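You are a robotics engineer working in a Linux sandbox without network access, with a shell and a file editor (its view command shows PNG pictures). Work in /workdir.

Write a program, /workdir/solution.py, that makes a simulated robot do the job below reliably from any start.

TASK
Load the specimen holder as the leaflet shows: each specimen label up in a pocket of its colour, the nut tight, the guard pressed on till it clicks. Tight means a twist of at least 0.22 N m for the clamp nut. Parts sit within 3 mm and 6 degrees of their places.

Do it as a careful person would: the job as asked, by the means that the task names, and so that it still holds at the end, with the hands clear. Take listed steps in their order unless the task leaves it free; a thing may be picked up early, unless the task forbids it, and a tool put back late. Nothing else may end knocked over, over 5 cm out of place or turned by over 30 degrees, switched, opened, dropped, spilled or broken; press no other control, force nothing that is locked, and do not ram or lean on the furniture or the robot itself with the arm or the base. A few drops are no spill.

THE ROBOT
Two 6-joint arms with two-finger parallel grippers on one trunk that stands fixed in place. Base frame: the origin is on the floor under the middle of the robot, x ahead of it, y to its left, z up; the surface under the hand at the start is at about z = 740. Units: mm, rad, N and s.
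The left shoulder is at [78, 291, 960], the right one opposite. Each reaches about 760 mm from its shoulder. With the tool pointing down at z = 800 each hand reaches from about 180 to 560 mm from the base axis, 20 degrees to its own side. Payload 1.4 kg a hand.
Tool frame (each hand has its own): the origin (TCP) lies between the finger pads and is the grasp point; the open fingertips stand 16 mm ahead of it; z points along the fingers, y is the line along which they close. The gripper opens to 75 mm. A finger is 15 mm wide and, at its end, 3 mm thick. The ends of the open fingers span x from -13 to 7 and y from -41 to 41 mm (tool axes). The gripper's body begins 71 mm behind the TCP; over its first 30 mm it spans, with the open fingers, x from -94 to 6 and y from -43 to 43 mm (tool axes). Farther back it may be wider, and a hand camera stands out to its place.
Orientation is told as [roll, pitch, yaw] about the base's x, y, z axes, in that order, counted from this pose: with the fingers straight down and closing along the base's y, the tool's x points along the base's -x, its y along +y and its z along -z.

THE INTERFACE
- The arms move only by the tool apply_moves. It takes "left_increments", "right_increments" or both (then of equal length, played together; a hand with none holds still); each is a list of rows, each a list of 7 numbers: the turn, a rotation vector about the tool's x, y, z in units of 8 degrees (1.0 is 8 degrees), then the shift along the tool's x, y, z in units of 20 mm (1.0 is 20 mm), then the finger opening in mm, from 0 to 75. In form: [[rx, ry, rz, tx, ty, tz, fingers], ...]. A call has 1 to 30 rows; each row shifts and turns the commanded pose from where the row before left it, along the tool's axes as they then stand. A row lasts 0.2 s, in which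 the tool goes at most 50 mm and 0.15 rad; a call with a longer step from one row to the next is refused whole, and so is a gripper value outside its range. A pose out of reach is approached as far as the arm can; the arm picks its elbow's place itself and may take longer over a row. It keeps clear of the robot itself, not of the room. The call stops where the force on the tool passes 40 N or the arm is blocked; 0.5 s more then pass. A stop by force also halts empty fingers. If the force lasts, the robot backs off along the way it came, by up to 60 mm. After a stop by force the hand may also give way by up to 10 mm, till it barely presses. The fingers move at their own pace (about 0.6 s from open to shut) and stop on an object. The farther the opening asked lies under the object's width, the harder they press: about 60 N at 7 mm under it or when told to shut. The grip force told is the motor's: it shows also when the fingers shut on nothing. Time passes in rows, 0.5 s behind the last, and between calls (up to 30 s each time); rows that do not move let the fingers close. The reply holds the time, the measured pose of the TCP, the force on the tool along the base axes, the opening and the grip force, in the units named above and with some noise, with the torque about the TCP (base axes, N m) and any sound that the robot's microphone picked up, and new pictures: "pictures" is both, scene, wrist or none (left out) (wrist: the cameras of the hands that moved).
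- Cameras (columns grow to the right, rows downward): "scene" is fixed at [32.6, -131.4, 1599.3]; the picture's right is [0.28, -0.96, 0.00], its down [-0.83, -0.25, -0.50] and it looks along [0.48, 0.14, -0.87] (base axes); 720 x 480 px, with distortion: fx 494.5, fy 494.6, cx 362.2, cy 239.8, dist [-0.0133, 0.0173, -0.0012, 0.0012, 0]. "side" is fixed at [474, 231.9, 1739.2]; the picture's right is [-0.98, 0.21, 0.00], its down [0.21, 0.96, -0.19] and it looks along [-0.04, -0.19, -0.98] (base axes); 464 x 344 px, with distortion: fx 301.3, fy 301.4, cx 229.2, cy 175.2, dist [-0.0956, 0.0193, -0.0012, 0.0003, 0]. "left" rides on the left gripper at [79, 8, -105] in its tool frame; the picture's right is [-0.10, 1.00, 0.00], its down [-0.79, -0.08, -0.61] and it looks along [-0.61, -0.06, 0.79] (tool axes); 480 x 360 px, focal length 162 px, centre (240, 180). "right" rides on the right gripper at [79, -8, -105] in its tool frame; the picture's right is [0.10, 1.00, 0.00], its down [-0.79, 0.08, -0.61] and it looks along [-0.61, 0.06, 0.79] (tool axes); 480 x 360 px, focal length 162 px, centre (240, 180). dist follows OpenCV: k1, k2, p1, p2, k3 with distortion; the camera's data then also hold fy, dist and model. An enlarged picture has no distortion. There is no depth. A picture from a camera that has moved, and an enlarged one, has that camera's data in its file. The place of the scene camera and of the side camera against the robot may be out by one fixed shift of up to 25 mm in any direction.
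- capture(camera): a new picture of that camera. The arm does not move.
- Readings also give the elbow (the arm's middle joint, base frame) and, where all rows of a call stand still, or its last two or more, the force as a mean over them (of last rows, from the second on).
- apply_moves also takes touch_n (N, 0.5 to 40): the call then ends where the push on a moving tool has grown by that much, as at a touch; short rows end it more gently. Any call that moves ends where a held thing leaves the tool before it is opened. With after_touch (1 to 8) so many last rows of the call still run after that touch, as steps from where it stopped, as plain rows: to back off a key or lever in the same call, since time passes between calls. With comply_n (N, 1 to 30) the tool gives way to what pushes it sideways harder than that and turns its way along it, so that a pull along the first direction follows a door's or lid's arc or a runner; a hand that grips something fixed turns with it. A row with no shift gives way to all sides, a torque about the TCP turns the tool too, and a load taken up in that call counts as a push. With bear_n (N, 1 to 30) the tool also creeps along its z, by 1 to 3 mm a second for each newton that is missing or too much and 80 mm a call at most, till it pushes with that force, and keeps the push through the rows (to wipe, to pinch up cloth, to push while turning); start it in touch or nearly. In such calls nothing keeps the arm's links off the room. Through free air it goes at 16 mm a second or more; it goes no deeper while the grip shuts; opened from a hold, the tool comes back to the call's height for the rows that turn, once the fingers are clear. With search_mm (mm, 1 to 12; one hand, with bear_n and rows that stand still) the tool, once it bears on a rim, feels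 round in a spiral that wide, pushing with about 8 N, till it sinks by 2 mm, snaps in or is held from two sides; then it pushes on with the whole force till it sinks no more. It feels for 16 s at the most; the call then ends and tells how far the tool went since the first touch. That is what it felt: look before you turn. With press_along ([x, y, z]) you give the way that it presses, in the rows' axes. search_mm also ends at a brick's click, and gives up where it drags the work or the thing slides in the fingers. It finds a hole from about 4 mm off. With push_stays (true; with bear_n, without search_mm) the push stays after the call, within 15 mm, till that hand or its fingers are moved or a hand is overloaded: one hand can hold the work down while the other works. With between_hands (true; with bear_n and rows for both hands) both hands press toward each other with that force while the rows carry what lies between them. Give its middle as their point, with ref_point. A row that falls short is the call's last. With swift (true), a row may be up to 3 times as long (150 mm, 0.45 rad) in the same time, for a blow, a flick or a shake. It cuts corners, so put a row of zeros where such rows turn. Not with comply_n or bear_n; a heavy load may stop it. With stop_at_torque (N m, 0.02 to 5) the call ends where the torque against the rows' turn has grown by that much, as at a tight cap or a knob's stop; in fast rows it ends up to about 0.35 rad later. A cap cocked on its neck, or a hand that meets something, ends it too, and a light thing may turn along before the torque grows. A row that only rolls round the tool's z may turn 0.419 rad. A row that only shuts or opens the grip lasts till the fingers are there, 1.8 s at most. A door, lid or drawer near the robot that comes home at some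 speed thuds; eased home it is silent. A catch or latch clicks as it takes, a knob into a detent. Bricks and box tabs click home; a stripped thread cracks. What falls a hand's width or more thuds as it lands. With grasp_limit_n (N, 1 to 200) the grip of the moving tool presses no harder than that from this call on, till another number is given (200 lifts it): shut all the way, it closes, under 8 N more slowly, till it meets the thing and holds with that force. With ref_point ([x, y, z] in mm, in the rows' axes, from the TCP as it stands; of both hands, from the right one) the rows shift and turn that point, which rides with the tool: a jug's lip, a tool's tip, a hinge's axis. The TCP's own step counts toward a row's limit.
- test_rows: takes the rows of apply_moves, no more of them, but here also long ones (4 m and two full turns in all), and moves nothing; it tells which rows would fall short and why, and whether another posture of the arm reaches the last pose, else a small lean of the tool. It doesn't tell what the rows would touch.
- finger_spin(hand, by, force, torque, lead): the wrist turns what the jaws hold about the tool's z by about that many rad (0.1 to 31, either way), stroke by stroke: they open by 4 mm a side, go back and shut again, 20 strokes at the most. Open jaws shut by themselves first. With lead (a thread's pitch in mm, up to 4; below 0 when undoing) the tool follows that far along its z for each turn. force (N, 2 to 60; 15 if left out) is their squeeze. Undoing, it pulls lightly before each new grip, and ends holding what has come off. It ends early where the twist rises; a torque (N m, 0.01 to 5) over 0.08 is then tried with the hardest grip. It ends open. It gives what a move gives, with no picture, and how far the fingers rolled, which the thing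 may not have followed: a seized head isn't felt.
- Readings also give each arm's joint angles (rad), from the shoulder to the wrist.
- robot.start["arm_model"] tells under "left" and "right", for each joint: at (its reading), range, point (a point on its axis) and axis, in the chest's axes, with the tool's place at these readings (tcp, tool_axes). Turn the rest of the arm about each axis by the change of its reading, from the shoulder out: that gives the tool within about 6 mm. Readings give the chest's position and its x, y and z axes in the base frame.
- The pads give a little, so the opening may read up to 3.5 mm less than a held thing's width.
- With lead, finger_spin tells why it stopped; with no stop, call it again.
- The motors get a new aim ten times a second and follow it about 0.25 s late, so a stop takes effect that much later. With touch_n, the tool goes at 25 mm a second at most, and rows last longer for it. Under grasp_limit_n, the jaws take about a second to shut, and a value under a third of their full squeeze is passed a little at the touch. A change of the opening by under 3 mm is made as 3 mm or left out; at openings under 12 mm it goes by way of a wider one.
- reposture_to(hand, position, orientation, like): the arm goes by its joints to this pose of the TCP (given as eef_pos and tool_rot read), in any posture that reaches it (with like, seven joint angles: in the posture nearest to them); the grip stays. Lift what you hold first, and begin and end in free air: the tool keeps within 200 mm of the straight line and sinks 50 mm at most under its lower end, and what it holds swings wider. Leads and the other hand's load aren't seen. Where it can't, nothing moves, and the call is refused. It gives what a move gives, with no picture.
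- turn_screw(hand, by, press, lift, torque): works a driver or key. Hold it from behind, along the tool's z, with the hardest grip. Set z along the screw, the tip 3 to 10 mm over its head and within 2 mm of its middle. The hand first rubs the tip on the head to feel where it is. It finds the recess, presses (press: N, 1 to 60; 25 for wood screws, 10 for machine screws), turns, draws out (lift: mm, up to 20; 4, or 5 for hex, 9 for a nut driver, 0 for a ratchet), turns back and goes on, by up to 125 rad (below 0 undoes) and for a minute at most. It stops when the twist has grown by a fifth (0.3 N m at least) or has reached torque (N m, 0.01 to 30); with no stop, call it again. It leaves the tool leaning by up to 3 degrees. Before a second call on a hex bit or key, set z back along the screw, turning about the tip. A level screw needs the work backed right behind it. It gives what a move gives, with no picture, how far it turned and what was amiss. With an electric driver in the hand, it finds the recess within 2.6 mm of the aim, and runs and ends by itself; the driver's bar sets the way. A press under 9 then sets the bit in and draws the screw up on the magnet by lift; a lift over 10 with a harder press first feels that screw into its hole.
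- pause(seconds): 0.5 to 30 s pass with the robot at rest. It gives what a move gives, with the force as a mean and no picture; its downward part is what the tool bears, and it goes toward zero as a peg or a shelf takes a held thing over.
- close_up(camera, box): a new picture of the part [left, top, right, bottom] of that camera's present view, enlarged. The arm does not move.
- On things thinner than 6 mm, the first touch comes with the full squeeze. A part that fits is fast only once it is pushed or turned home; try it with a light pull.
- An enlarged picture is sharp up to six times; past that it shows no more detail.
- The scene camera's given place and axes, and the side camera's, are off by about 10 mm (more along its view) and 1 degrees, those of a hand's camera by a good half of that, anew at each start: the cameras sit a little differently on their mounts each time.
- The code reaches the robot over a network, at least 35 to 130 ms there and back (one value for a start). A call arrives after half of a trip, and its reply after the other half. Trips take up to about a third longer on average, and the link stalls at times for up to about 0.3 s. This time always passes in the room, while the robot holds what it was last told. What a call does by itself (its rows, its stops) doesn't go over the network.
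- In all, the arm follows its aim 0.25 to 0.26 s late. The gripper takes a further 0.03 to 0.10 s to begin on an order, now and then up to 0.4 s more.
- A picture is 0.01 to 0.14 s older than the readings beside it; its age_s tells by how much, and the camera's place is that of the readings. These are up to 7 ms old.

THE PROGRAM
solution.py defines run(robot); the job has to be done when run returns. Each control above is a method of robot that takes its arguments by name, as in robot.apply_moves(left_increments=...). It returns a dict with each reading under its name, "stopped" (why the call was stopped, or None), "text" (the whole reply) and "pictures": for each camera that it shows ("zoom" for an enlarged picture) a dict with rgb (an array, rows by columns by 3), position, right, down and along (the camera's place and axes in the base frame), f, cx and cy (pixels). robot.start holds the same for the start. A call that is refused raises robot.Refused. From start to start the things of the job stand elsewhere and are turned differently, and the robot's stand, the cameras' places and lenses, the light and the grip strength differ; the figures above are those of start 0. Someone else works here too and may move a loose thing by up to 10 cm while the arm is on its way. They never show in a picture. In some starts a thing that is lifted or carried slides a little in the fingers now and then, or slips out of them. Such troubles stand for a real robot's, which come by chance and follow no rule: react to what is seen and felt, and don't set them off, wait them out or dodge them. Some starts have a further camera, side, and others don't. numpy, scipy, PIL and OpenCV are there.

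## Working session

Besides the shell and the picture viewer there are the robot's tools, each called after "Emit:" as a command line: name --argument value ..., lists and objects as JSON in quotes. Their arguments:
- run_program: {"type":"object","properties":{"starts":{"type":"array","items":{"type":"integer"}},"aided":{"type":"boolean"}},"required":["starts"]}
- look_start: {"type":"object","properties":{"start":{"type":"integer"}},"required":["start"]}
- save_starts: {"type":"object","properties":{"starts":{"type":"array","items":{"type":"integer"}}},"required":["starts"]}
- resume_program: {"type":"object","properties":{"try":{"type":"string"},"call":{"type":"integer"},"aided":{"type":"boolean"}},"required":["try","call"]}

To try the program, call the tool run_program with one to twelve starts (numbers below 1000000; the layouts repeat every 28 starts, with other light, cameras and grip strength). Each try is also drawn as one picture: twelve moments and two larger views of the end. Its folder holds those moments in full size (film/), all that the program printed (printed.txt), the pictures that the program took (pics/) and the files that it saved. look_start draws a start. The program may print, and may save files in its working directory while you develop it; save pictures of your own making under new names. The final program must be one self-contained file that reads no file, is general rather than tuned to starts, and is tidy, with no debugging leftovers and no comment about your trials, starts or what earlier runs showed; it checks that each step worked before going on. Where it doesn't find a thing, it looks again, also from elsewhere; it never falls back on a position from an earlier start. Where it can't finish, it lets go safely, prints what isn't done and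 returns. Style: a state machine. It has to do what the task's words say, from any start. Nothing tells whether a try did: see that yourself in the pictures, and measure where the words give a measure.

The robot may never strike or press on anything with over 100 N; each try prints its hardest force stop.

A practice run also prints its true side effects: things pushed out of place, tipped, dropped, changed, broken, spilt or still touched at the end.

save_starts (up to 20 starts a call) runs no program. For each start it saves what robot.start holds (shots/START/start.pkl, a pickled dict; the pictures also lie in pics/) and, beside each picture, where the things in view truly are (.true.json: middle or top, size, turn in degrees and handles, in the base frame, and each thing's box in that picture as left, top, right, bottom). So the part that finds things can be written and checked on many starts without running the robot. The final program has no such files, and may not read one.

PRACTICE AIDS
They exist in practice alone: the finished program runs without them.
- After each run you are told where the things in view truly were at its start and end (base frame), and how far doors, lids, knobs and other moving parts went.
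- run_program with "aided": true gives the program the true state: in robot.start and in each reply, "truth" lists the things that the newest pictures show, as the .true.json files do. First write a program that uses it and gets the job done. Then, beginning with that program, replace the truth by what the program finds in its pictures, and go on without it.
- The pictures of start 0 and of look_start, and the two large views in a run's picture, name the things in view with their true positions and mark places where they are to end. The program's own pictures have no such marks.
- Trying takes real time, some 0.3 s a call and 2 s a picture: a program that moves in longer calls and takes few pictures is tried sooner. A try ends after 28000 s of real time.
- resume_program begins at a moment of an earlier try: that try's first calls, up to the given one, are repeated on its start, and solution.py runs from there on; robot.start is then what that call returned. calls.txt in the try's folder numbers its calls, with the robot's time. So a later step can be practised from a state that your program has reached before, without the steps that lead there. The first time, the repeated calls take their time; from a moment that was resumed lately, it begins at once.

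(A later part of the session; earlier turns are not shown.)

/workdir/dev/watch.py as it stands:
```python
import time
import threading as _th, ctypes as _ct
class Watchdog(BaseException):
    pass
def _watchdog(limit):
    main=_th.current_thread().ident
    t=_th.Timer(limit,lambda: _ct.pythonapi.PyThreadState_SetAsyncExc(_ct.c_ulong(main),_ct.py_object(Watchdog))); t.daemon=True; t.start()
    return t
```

```bash
cd /workdir && ./mk.sh && wc -l src/*.py && cat exp.py && cat mk.sh && ls runs | tail -8
```

```text
    97 src/a_geometry.py
    74 src/b_belief.py
   242 src/c_vision.py
   136 src/d_parts.py
   272 src/e_arm.py
   135 src/f_spot.py
   312 src/g_world.py
   257 src/h_plan.py
   194 src/i_hands.py
   296 src/j_job.py
  2015 total
def run(robot):
    dev_run(robot)
#!/bin/bash
cd /workdir; cat src/*.py dev/watch.py dev/hooks.py ${1:-exp.py} > solution.py; python -m py_compile solution.py
030_start4
031_start3
032_start4
033_start0
034_start10
034_start5
034_start7
034_start8
```

```bash
cd /workdir && cat src/j_job.py
```

```text
# ----------------------------------------------------------------------------
# The job, as a state machine: each state is a method that returns the next one
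# ----------------------------------------------------------------------------

SCREWING_GRIP, PITCH, NUT_SEAT = (41, 4.0), 1.25, 46.0
TWIST = 0.4     # N m over what the wrist reads while the nut runs free; 0.22 is asked


class Seat:
    """Where a part belongs on its base. It comes in from hover mm above that place and begins to mate
    entry mm above it, if it is no more than play mm aside."""

    def __init__(self, name, base, place, hover, entry, play):
        self.name, self.base, self.place, self.hover, self.entry, self.play = name, base, place, hover, entry, play
        self.part = None


def leaflet():
    return [Seat("disc", "plate", (0, 0, 16.5), 35, 9.5, 1.2),
            *[Seat(colour, "disc", (*centre, 3), 40, 9, 1.6) for colour, centre in POCKETS],
            Seat("pressure plate", "disc", (0, 0, 27), 55, 15, 0.8),
            Seat("nut", "disc", (0, 0, 53), 35, 15, 0.8),
            Seat("guard", "disc", (0, 0, 60), 28, 8, 0.8)]


class Job:
    def __init__(self, robot):
        self.world = World(robot)
        self.hands, self.seats = Hands(self.world), leaflet()
        self.seat, self.part, self.move, self.arm = None, None, None, None
        self.troubles, self.searches, self.detours, self.tidied = 0, 0, 0, False
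        self.stroke, self.turns, self.twists, self.tight = None, 0.0, [0.15], False
        self.state = self.survey

    def run(self):
        for _ in range(1500):
            try:
                self.state = self.state()
            except (Trouble, self.world.robot.Refused, cv2.error, ValueError) as trouble:
                print("Trouble:", trouble)
                self.troubles += 1
                self.state = self.recover if self.troubles < 12 else self.abandon if self.troubles < 14 else None
            if self.state is None:
                break
        left = [seat.name for seat in self.seats if seat.part is None] + ([] if self.tight else ["tightening the nut"])
        print("Not done: " + ", ".join(left) if left else "The holder is loaded.")

    def target(self, seat):
        base = self.world.one(seat.base)
        return base.pose() @ standing(*seat.place, base.pin_yaw)

    def marks(self):
        """The parts by which to aim: the topmost wide ones of the holder, down to the plate."""
        return [seat.part for seat in self.seats[::-1] if seat.part and seat.name not in TINT] + [self.world.one("plate")]

    def survey(self):
        for arm in self.world.arms.values():
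            arm.resync()
        self.hands.scan_from_above()
        for arm in self.world.arms.values():
            self.hands.scan_with(arm)
        return self.search

    def search(self):
        """Looks from one place after another, for as long as a part is missing."""
        hands, arms = self.hands, list(self.world.arms.values())
        looks = [lambda: self.arm and hands.scan_near(self.arm), hands.scan_from_above]
        for how in ((380, 0.0, 0.3), (300, 0.5, 0.0), (300, -0.5, 0.0), (500, 0.0, 0.6), (200, 0.0, -0.2)):
            looks += [lambda arm=arm, how=how: hands.scan_with(arm, *how) for arm in arms]
        looks.insert(4, lambda: hands.scan_from_above(enlarged=True))
        if self.searches == len(looks) or not self.world.missing():
            self.searches = 0
            return self.choose
        self.searches += 1
        looks[self.searches - 1]()
        return self.search

    def open_seats(self):
        """The empty seats of the leaflet's next step."""
        seats = [seat for seat in self.seats if seat.part is None]
        return [seat for seat in seats if seat.name == seats[0].name]

    def choose(self):
        """Picks the leaflet's next step, and the part for it."""
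        seats = self.open_seats()
        if not seats:
            return self.finish
        if self.part and self.part.held:
            return self.place if self.troubles % 3 and self.world.one("plate") else self.put_back
        if seats[0].name == "guard" and not self.tight:
            return self.reach_nut
        parts = [part for part in self.world.all(seats[0].name) if part not in [seat.part for seat in self.seats]]
        if not parts or not self.world.one("plate"):
            print("Cannot find:", ", ".join(self.world.missing()))
            return self.finish
        self.part = parts[0]
        return self.plan if self.tidied else self.tidy

    def tidy(self):
        """Fetches a part from behind the plate, if the holder would later bar the way to it."""
        small = [part for part in self.world.known() if part.name not in ("plate", "disc")]
        for part in small if self.detours + self.troubles < 5 else ():
            planner = Planner(self.world, part, loaded=True)
            if planner.hemmed_in():
                self.part, self.move = part, planner.relay(planner.picking, Move(np.inf))
                if self.move.arm:
                    return self.pick
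        self.tidied, self.detours, self.troubles = True, 0, 0
        return self.choose

    def plan(self):
        seats, planner = self.open_seats(), Planner(self.world, self.part)
        if self.part.name == "disc" and planner.picking(planner.source) > 14 and self.detours < 3:
            arm, poses = planner.drag()
            if arm:
                self.arm, self.move = arm, poses
                return self.drag
        self.move = planner.plan([self.target(seat) for seat in seats], 6 + 4 * self.detours)
        if self.move.arm is None:
            print(f"The {self.part.name} is out of reach.")
            return self.finish
        self.seat = min(seats, key=lambda seat: norm((self.target(seat) - self.move.target)[:3, 3]))
        return self.pick

    def drag(self):
        self.hands.drag(self.arm, self.part, self.move)
        self.detours += 1
        return self.search

    def pick(self):
        self.arm = self.move.arm
        self.part.failed_moves.append(self.move)
        self.hands.reach_for(self.part, self.move)
        self.hands.grasp(self.arm, self.part, self.move.grip)
        self.part.failed_moves.pop()
        return self.place

    def place(self):
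        if not self.move.final:
            return self.set_down
        return self.insert

    def set_down(self):
        """Puts the part on a free place, from where it can be taken in a better way."""
        target = self.move.target @ self.hands.best_turn(self.part, self.move.target)
        self.hands.bring(self.part, lambda: target, (35, 8), [])
        self.hands.bear_down(self.part, target, 2.0)
        self.hands.let_go(self.part, None)
        self.hands.withdraw(self.arm, self.part)
        self.detours += 1
        return self.choose if self.troubles < 8 and self.detours < 7 else self.finish

    def put_back(self):
        """Chooses a free place for the held part."""
        room, part = Room(self.world), self.part
        places = room.free_places(part.kind.radius, part.pose()[:3, 3], 8) + [self.move.source[:3, 3]]
        hand, turns = hand_points(part.grip[0] + 10), [standing(0, 0, 0, yaw) for yaw in AZIMUTHS]
        self.move.target = min((pose(position=place) @ turn for place in places for turn in turns),
                               key=lambda T: room.strain(self.arm, T @ inv(part.place.value), hand, 2.0))
        self.move.final = False
        return self.set_down

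    def insert(self):
        """Finds the seat by sight and by feel. A part that cannot be made out in the fingers gets a second look first."""
        hands, part, seat = self.hands, self.part, self.seat
        turn = hands.best_turn(part, self.target(seat))
        if not hands.bring(part, lambda: self.target(seat) @ turn, (seat.hover, seat.entry + 4), self.marks()):
            self.world.belief.loosen(part.place, NUDGE)
            if not self.troubles:
                raise Trouble(f"the {part.name} is not held as it should be")
        hands.feel_in(part, shifted(self.target(seat), seat.entry * UP) @ turn, seat.play, min(6 + 4 * self.troubles, 16))
        return self.press_guard if part.name == "guard" else self.push_home

    def push_home(self):
        part, target = self.part, self.target(self.seat)
        if self.hands.bear_down(part, shifted(part.pose(), (target - part.pose())[2, 3] * UP), 4.0)[2] > 3.0:
            raise Trouble(f"the {part.name} does not go home")
        return self.release

    def press_guard(self):
        """Presses harder and harder, until the guard clicks."""
        self.arm.sounds.clear()
        for force in (10, 16, 21, 26, 31):
            self.arm.press(force)
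            if self.arm.sounds:
                return self.release
            self.hands.check_grip(self.arm, self.part.grip[0])
        raise Trouble("the guard does not click")

    def release(self):
        self.hands.let_go(self.part, self.world.one(self.seat.base), self.seat.place)
        self.hands.withdraw(self.arm, self.part)
        return self.check

    def check(self):
        part, seat = self.part, self.seat
        if part not in self.hands.observe(self.arm, [self.marks()[0], part]):
            self.world.lose(part)
            raise Trouble(f"the {part.name} is not in its place")
        if norm(part.place.value[:3, 3] - seat.place) > 3.0 or lean_of(part.place.value) > rad(5):
            raise Trouble(f"the {part.name} does not sit right")
        seat.part, self.detours, self.troubles = part, 0, 0
        return self.choose

    def reach_nut(self):
        """Chooses the arm and the stroke with which to screw the nut down, and takes the open fingers there."""
        self.part = nut = self.world.one("nut")
        room = Room(self.world)
        self.stroke = max((room.stroke(arm, nut.pose(), SCREWING_GRIP) for arm in self.world.arms.values()), key=lambda s: s.worth)
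        if not len(self.stroke.azimuths):
            raise Trouble("the nut cannot be turned where it is")
        self.arm = self.stroke.arm
        self.hands.reach_for(nut, Move(0.0, self.arm, SCREWING_GRIP, self.stroke.tilt, self.stroke.azimuths[0]))
        return self.turn_nut

    def turn_nut(self):
        """Turns the nut through one stroke. Near its seat it goes a little at a time and reads the twist."""
        nut, arm, azimuths = self.part, self.arm, self.stroke.azimuths
        arm.grip(0)
        self.hands.check_grip(arm, SCREWING_GRIP[0])
        start, centre = arm.tool(), nut.pose()[:3, 3]
        path = [arm.solve(within_reach(arm, turned(start, (x - azimuths[0]) * UP, centre), 0.0), -1.0) for x in azimuths]
        near = nut.place.value[2, 3] - PITCH * np.ptp(azimuths) / (2 * np.pi) < NUT_SEAT + 1.0
        for piece in np.array_split(path, len(path) // 2 if near else 1):
            stopped = arm.push_along(piece, 2.0, stop_at_torque=2 * TWIST)
            if stopped and "torque" not in stopped:
                raise Trouble(f"the {arm.hand} arm was stopped: {stopped}")
            twist = arm.reply[arm.hand + "_wrist_torque"][2]
            self.hands.check_grip(arm, SCREWING_GRIP[0])
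            resists = bool(stopped) or twist > np.median(self.twists) + TWIST
            if resists:
                break
            self.twists.append(twist)
        turns = (heading(start[:3, 1]) - heading(arm.tool()[:3, 1]) + 0.5) % (2 * np.pi) / (2 * np.pi) - 0.5 / (2 * np.pi)
        self.turns += max(turns, 0.05)
        height = max(nut.place.value[2, 3] - PITCH * turns, NUT_SEAT)
        self.world.attach(nut, nut.parent, [0.005, 0.005, 0.02, 0.2, 0.2, 0.8], lambda T: standing(*T[:2, 3], height, yaw_of(T)))
        self.hands.open_fingers(arm, SCREWING_GRIP[0])
        return self.check_nut if resists else self.swing_back

    def swing_back(self):
        nut, arm, stroke = self.part, self.arm, self.stroke
        if self.turns > 14:
            print("The nut does not get tight.")
            return self.finish
        poses = [hold_pose(nut.pose(), SCREWING_GRIP, stroke.tilt, x) for x in stroke.azimuths[::-1]]
        arm.follow([arm.solve(within_reach(arm, T, 0.0), -1.0) for T in poses])
        if not self.hands.observe(arm, [self.marks()[1], nut], 5.0):
            raise Trouble("the nut is not where it was")
        goal = hold_pose(nut.pose(), SCREWING_GRIP, stroke.tilt, stroke.azimuths[0])
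        if norm(arm.settle(within_reach(arm, goal, 0.0), GRASP_POINT, across=1.5, upward=2.0, turn=0.035)) > 4.5:
            raise Trouble("the fingers do not come round the nut")
        return self.turn_nut

    def check_nut(self):
        nut = self.part
        self.hands.withdraw(self.arm, nut)
        if nut not in self.hands.observe(self.arm, [self.marks()[1], nut]) or nut.place.value[2, 3] > NUT_SEAT + 1.2:
            raise Trouble("the nut resists, but it is not down on the pressure plate")
        self.tight, self.troubles = True, 0
        return self.choose

    def recover(self):
        """Takes the push off the hand, finds out whether it still holds its part, and lifts it clear."""
        arm = self.arm
        if arm:
            part = self.hands.held_by(arm)
            if part and arm.opening < part.grip[0] - 5:
                self.world.lose(part)
                part, arm.load = None, 0.0
            arm.resync()
            if not part and arm.jaws == 0:
                arm.grip(self.part.kind.grips[0][0] + SPARE_OPENING)
            self.hands.lift(arm, float(np.clip(TABLE + 130 - arm.tool()[2, 3], 5, 30)))
        return self.search if self.troubles < 8 else self.finish

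    def finish(self):
        if self.part and self.part.held:
            return self.put_back
        self.hands.make_way_for(None)
        return None

    def abandon(self):
        """The last resort: lowers what the hand holds until it rests on something, and lets go."""
        arm = self.arm
        if arm and self.hands.held_by(arm):
            arm.resync()
            down = within_reach(arm, shifted(arm.tool(), (TABLE - self.part.pose()[2, 3]) * UP), 0.0)
            arm.push_along(line(arm, arm.tool(), down, 4.0), 0.0, touch_n=8.0)
            self.hands.let_go(self.part, None)
            self.hands.withdraw(arm, self.part)
        return None


def run(robot):
    Job(robot).run()
```

Emit:
run_program --starts '[5,3,9,11]'

```text
start 5: the program ran to its end; ended at 886 s after 442 calls; force stops 0; side effects: none; picture: runs/035_start5/film.png
truly, at the start (base frame, mm): loading plate middle [561.0, 2.0, 753.0], turned -62.0 degrees; holder disc middle [626.0, 306.0, 774.0], turned -89.0 degrees; black specimen middle [477.0, 184.0, 752.0], turned -88.0 degrees; green specimen middle [623.0, -231.0, 752.0], turned 80.0 degrees; red specimen middle [371.0, -78.0, 752.0], turned 174.0 degrees; black specimen middle [380.0, 23.0, 752.0], turned 47.0 degrees; green specimen middle [586.0, -152.0, 752.0], turned -162.0 degrees; red specimen middle [342.0, 88.0, 752.0], turned -12.0 degrees; pressure plate middle [421.0, 345.0, 749.0], turned 177.0 degrees; clamp nut middle [402.0, 235.0, 747.0], turned -162.0 degrees; thread guard middle [443.0, -190.0, 750.0], turned -76.0 degrees; red plug middle [360.0, -353.0, 747.0], turned 90.0 degrees; yellow plug middle [412.0, -473.0, 747.0], turned 90.0 degrees; black plug middle [464.0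, -373.0, 747.0], turned 90.0 degrees; blue plug middle [516.0, -403.0, 747.0], turned 90.0 degrees; rectifier middle [675.0, -435.0, 791.0], turned -90.0 degrees
truly, at the end (base frame, mm): loading plate middle [561.0, 2.0, 753.0], turned -62.0 degrees; holder disc middle [561.0, 2.0, 791.0], turned -62.0 degrees; black specimen middle [538.0, 46.0, 772.0], turned -110.0 degrees; green specimen middle [511.0, 3.0, 772.0], turned 127.0 degrees; red specimen middle [588.0, 44.0, 772.0], turned -179.0 degrees; black specimen middle [584.0, -43.0, 772.0], turned 45.0 degrees; green specimen middle [612.0, 0.0, 772.0], turned -164.0 degrees; red specimen middle [534.0, -41.0, 772.0], turned -25.0 degrees; pressure plate middle [561.0, 2.0, 793.0], turned 110.0 degrees; clamp nut middle [561.0, 2.0, 810.0], turned 97.0 degrees; thread guard middle [561.0, 2.0, 829.0], turned -27.0 degrees; red plug middle [360.0, -353.0, 747.0], turned 90.0 degrees; black plug middle [464.0, -373.0, 747.0], turned 90.0 degrees; yellow plug middle [412.0, -473.0, 747.0], turned 90.0 degrees; blue plug middle [516.0, -403.0, 747.0], turned 90.0 degrees
Trouble: the pressure plate does not go home
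The holder is loaded.
calls 442 t 886 cpu 80

start 3: the program ran to its end; ended at 262 s after 60 calls; force stops 0; side effects: none; picture: runs/035_start3/film.png
truly, at the start (base frame, mm): loading plate middle [607.0, -92.0, 753.0], turned 47.0 degrees; holder disc middle [792.0, 133.0, 774.0], turned -44.0 degrees; black specimen middle [351.0, -278.0, 752.0], turned -8.0 degrees; green specimen middle [444.0, -49.0, 752.0], turned -1.0 degrees; red specimen middle [530.0, -199.0, 752.0], turned -120.0 degrees; black specimen middle [463.0, -175.0, 752.0], turned -171.0 degrees; green specimen middle [263.0, -169.0, 752.0], turned -179.0 degrees; red specimen middle [359.0, -190.0, 752.0], turned 120.0 degrees; pressure plate middle [573.0, 154.0, 749.0], turned 146.0 degrees; clamp nut middle [425.0, 23.0, 747.0], turned 148.0 degrees; thread guard middle [363.0, -48.0, 750.0], turned 6.0 degrees; rectifier middle [346.0, -467.0, 791.0], turned -135.0 degrees; blue plug middle [257.0, -332.0, 747.0], turned 45.0 degrees; black plug middle [241.0, -274.0, 747.0], turned 45.0 degrees; red plug middle [182.0, -186.0, 747.0], turned 45.0 degrees; hull cell middle [187.0, -598.0, 811.0], turned -135.0 degrees
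truly, at the end (base frame, mm): loading plate middle [607.0, -92.0, 753.0], turned 47.0 degrees; holder disc middle [826.0, 39.0, 774.0], turned -42.0 degrees; black specimen middle [351.0, -278.0, 752.0], turned -8.0 degrees; green specimen middle [444.0, -49.0, 752.0], turned -1.0 degrees; red specimen middle [530.0, -199.0, 752.0], turned -120.0 degrees; black specimen middle [463.0, -175.0, 752.0], turned -171.0 degrees; green specimen middle [263.0, -169.0, 752.0], turned -179.0 degrees; red specimen middle [359.0, -190.0, 752.0], turned 120.0 degrees; pressure plate middle [573.0, 154.0, 749.0], turned 146.0 degrees; clamp nut middle [425.0, 23.0, 747.0], turned 148.0 degrees; thread guard middle [363.0, -48.0, 750.0], turned 6.0 degrees; black plug middle [241.0, -274.0, 747.0], turned 45.0 degrees; blue plug middle [257.0, -332.0, 747.0], turned 45.0 degrees; red plug middle [182.0, -186.0, 747.0], turned 45.0 degrees; rectifier middle [346.0, -467.0, 791.0], turned -135.0 degrees; hull cell middle [187.0, -598.0, 811.0], turned -135.0 degrees
Trouble: the disc is not where it was
Cannot find: disc
Not done: disc, black, black, green, green, red, red, pressure plate, nut, guard, tightening the nut
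calls 60 t 262 cpu 140

start 9: the program ran to its end; ended at 913 s after 431 calls; force stops 0; side effects: none; picture: runs/035_start9/film.png
truly, at the start (base frame, mm): loading plate middle [526.0, -59.0, 753.0], turned -140.0 degrees; holder disc middle [747.0, 165.0, 774.0], turned 165.0 degrees; black specimen middle [584.0, 129.0, 752.0], turned -143.0 degrees; green specimen middle [347.0, -91.0, 752.0], turned 158.0 degrees; red specimen middle [449.0, -159.0, 752.0], turned -51.0 degrees; black specimen middle [322.0, -30.0, 752.0], turned 89.0 degrees; green specimen middle [541.0, -250.0, 752.0], turned 58.0 degrees; red specimen middle [369.0, 128.0, 752.0], turned 39.0 degrees; pressure plate middle [554.0, 251.0, 749.0], turned 132.0 degrees; clamp nut middle [334.0, 63.0, 747.0], turned -143.0 degrees; thread guard middle [437.0, -237.0, 750.0], turned -114.0 degrees; black plug middle [206.0, -238.0, 747.0], turned 45.0 degrees; red plug middle [146.0, -151.0, 747.0], turned 45.0 degrees; blue plug middle [221.0, -296.0, 747.0], turned 45.0 degrees; rectifier middle [311.0, -431.0, 791.0], turned -135.0 degrees
truly, at the end (base frame, mm): loading plate middle [526.0, -59.0, 753.0], turned -140.0 degrees; holder disc middle [526.0, -59.0, 791.0], turned 40.0 degrees; black specimen middle [564.0, -27.0, 772.0], turned 177.0 degrees; green specimen middle [517.0, -10.0, 772.0], turned 147.0 degrees; red specimen middle [572.0, -76.0, 772.0], turned -50.0 degrees; black specimen middle [487.0, -91.0, 772.0], turned 78.0 degrees; green specimen middle [534.0, -108.0, 772.0], turned -173.0 degrees; red specimen middle [479.0, -42.0, 772.0], turned -10.0 degrees; pressure plate middle [526.0, -59.0, 793.0], turned 70.0 degrees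; clamp nut middle [526.0, -59.0, 810.0], turned 163.0 degrees; thread guard middle [526.0, -59.0, 829.0], turned -143.0 degrees; rectifier middle [311.0, -431.0, 791.0], turned -135.0 degrees; blue plug middle [221.0, -296.0, 747.0], turned 45.0 degrees; black plug middle [206.0, -238.0, 747.0], turned 45.0 degrees; red plug middle [146.0, -151.0, 747.0], turned 45.0 degrees; hull cell middle [152.0, -562.0, 811.0], turned -135.0 degrees
Trouble: the green is not where it was
Trouble: the pressure plate does not go in
The holder is loaded.
calls 431 t 913 cpu 101

start 11: the program ran to its end; ended at 981 s after 460 calls; force stops 0; side effects: none; picture: runs/035_start11/film.png
truly, at the start (base frame, mm): loading plate middle [574.0, -79.0, 753.0], turned -137.0 degrees; holder disc middle [716.0, 137.0, 774.0], turned 18.0 degrees; black specimen middle [339.0, -131.0, 752.0], turned -32.0 degrees; green specimen middle [331.0, -59.0, 752.0], turned -153.0 degrees; red specimen middle [402.0, -35.0, 752.0], turned 73.0 degrees; black specimen middle [382.0, 49.0, 752.0], turned -21.0 degrees; green specimen middle [279.0, -99.0, 752.0], turned 179.0 degrees; red specimen middle [422.0, -200.0, 752.0], turned 50.0 degrees; pressure plate middle [541.0, 233.0, 749.0], turned -146.0 degrees; clamp nut middle [480.0, 94.0, 747.0], turned 88.0 degrees; thread guard middle [293.0, -226.0, 750.0], turned 155.0 degrees; black plug middle [170.0, -274.0, 747.0], turned 45.0 degrees; blue plug middle [186.0, -332.0, 747.0], turned 45.0 degrees; rectifier middle [276.0, -467.0, 791.0], turned -135.0 degrees; leaflet middle [718.0, -256.0, 873.0], turned -139.0 degrees
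truly, at the end (base frame, mm): loading plate middle [574.0, -79.0, 753.0], turned -137.0 degrees; holder disc middle [574.0, -80.0, 791.0], turned 42.0 degrees; black specimen middle [537.0, -114.0, 772.0], turned -51.0 degrees; green specimen middle [584.0, -129.0, 772.0], turned -143.0 degrees; red specimen middle [526.0, -64.0, 772.0], turned 23.0 degrees; green specimen middle [564.0, -31.0, 772.0], turned -149.0 degrees; pressure plate middle [574.0, -79.0, 793.0], turned 169.0 degrees; clamp nut middle [574.0, -80.0, 810.0], turned 40.0 degrees; thread guard middle [574.0, -80.0, 829.0], turned 137.0 degrees; blue plug middle [186.0, -332.0, 747.0], turned 45.0 degrees; black plug middle [170.0, -274.0, 747.0], turned 45.0 degrees; rectifier middle [276.0, -467.0, 791.0], turned -135.0 degrees; hull cell middle [117.0, -598.0, 811.0], turned -135.0 degrees
Trouble: the pressure plate is not where it was
Trouble: the right arm was stopped: stopped in row 7 (right hand): the held thing left the tool; the commanded pose is now the measured one
The holder is loaded.
calls 460 t 981 cpu 113
```

```bash
cd /workdir && cat runs/035_start3/log.txt | head -120; ls runs/035_start3 runs/035_start3/pics | head -120
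```

```text
== survey [0] t 0
  [9] fingers left sup 1.00 mount [  79.9    3.9 -104. ] turn [-0.2 -0.4  0.3]
  [13] fingers right sup 0.85 mount [ 80.5 -13.7 -93.7] turn [ 0.1  0.3 -0.1]
== search [13] t 29
PART plate [608.4 -94.7 740. ] yaw 46.7 seen 3
PART disc [796.9 129.1 740. ] yaw 44.6 seen 2
PART pressure plate [576.5 154.2 740. ] yaw -0.2 seen 4
PART nut [426.7  24.2 740. ] yaw -1.0 seen 3
PART red [ 357.4 -191.3  740. ] yaw -0.3 seen 3
PART red [ 529.5 -202.   740. ] yaw 1.0 seen 3
PART black [ 347.6 -280.1  740. ] yaw 0.2 seen 3
PART black [ 462.5 -177.8  740. ] yaw 0.4 seen 3
PART green [ 259.6 -168.9  740. ] yaw -1.4 seen 4
PART green [445.1 -49.  740.1] yaw 1.0 seen 4
PART guard [362.6 -47.1 740. ] yaw 0.0 seen 4
PART nut [ 790.1 -423.3  740. ] yaw 0.1 seen 1 (spare)
pins [[0.0, 0.85]] missing []
== tidy [13] t 29
== drag [13] t 29
PICK drag [796.9 129.1] left 9 poses tilt 57
  [17] disc: sup 0.14 n 257 NOT FOUND
Trouble: the disc is not where it was
== recover [17] t 61
== search [19] t 65
== search [21] t 68
== search [24] t 79
== search [26] t 95
== search [29] t 109
== search [36] t 119
== search [38] t 159
== search [41] t 173
== search [44] t 187
== search [47] t 201
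== search [50] t 214
== search [53] t 229
== search [56] t 242
== search [59] t 253
Cannot find: disc
== finish [59] t 253
Not done: disc, black, black, green, green, red, red, pressure plate, nut, guard, tightening the nut
runs/035_start3:
calls.txt
ck0013.pkl
ck0059.pkl
film
film.png
log.txt
o005.jpg
o006.jpg
o008.jpg
o009.jpg
o012.jpg
o013.jpg
o017.jpg
o021.jpg
o023.jpg
o024.jpg
o026.jpg
o029.jpg
o031.jpg
o032.jpg
o033.jpg
o034.jpg
o035.jpg
o036.jpg
o038.jpg
o041.jpg
o044.jpg
o047.jpg
o050.jpg
o053.jpg
o056.jpg
o059.jpg
pics
printed.txt
rec.pkl
solution.py
start.pkl

runs/035_start3/pics:
000_left.json
000_left.png
000_right.json
000_right.png
000_scene.json
000_scene.png
000_side.json
000_side.png
006_scene.json
006_scene.png
007_side.json
007_side.png
010_left.json
010_left.png
011_zoom.json
011_zoom.png
015_right.json
015_right.png
016_zoom.json
016_zoom.png
022_zoom.json
022_zoom.png
027_left.json
027_left.png
030_scene.json
030_scene.png
031_side.json
031_side.png
035_left.json
035_left.png
039_right.json
039_right.png
042_scene.json
042_scene.png
043_zoom.json
043_zoom.png
045_zoom.json
045_zoom.png
046_side.json
046_side.png
048_zoom.json
048_zoom.png
049_zoom.json
049_zoom.png
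053_left.json
053_left.png
057_right.json
057_right.png
061_left.json
061_left.png
065_right.json
065_right.png
069_left.json
069_left.png
073_right.json
073_right.png
077_left.json
077_left.png
081_right.json
081_right.png
```

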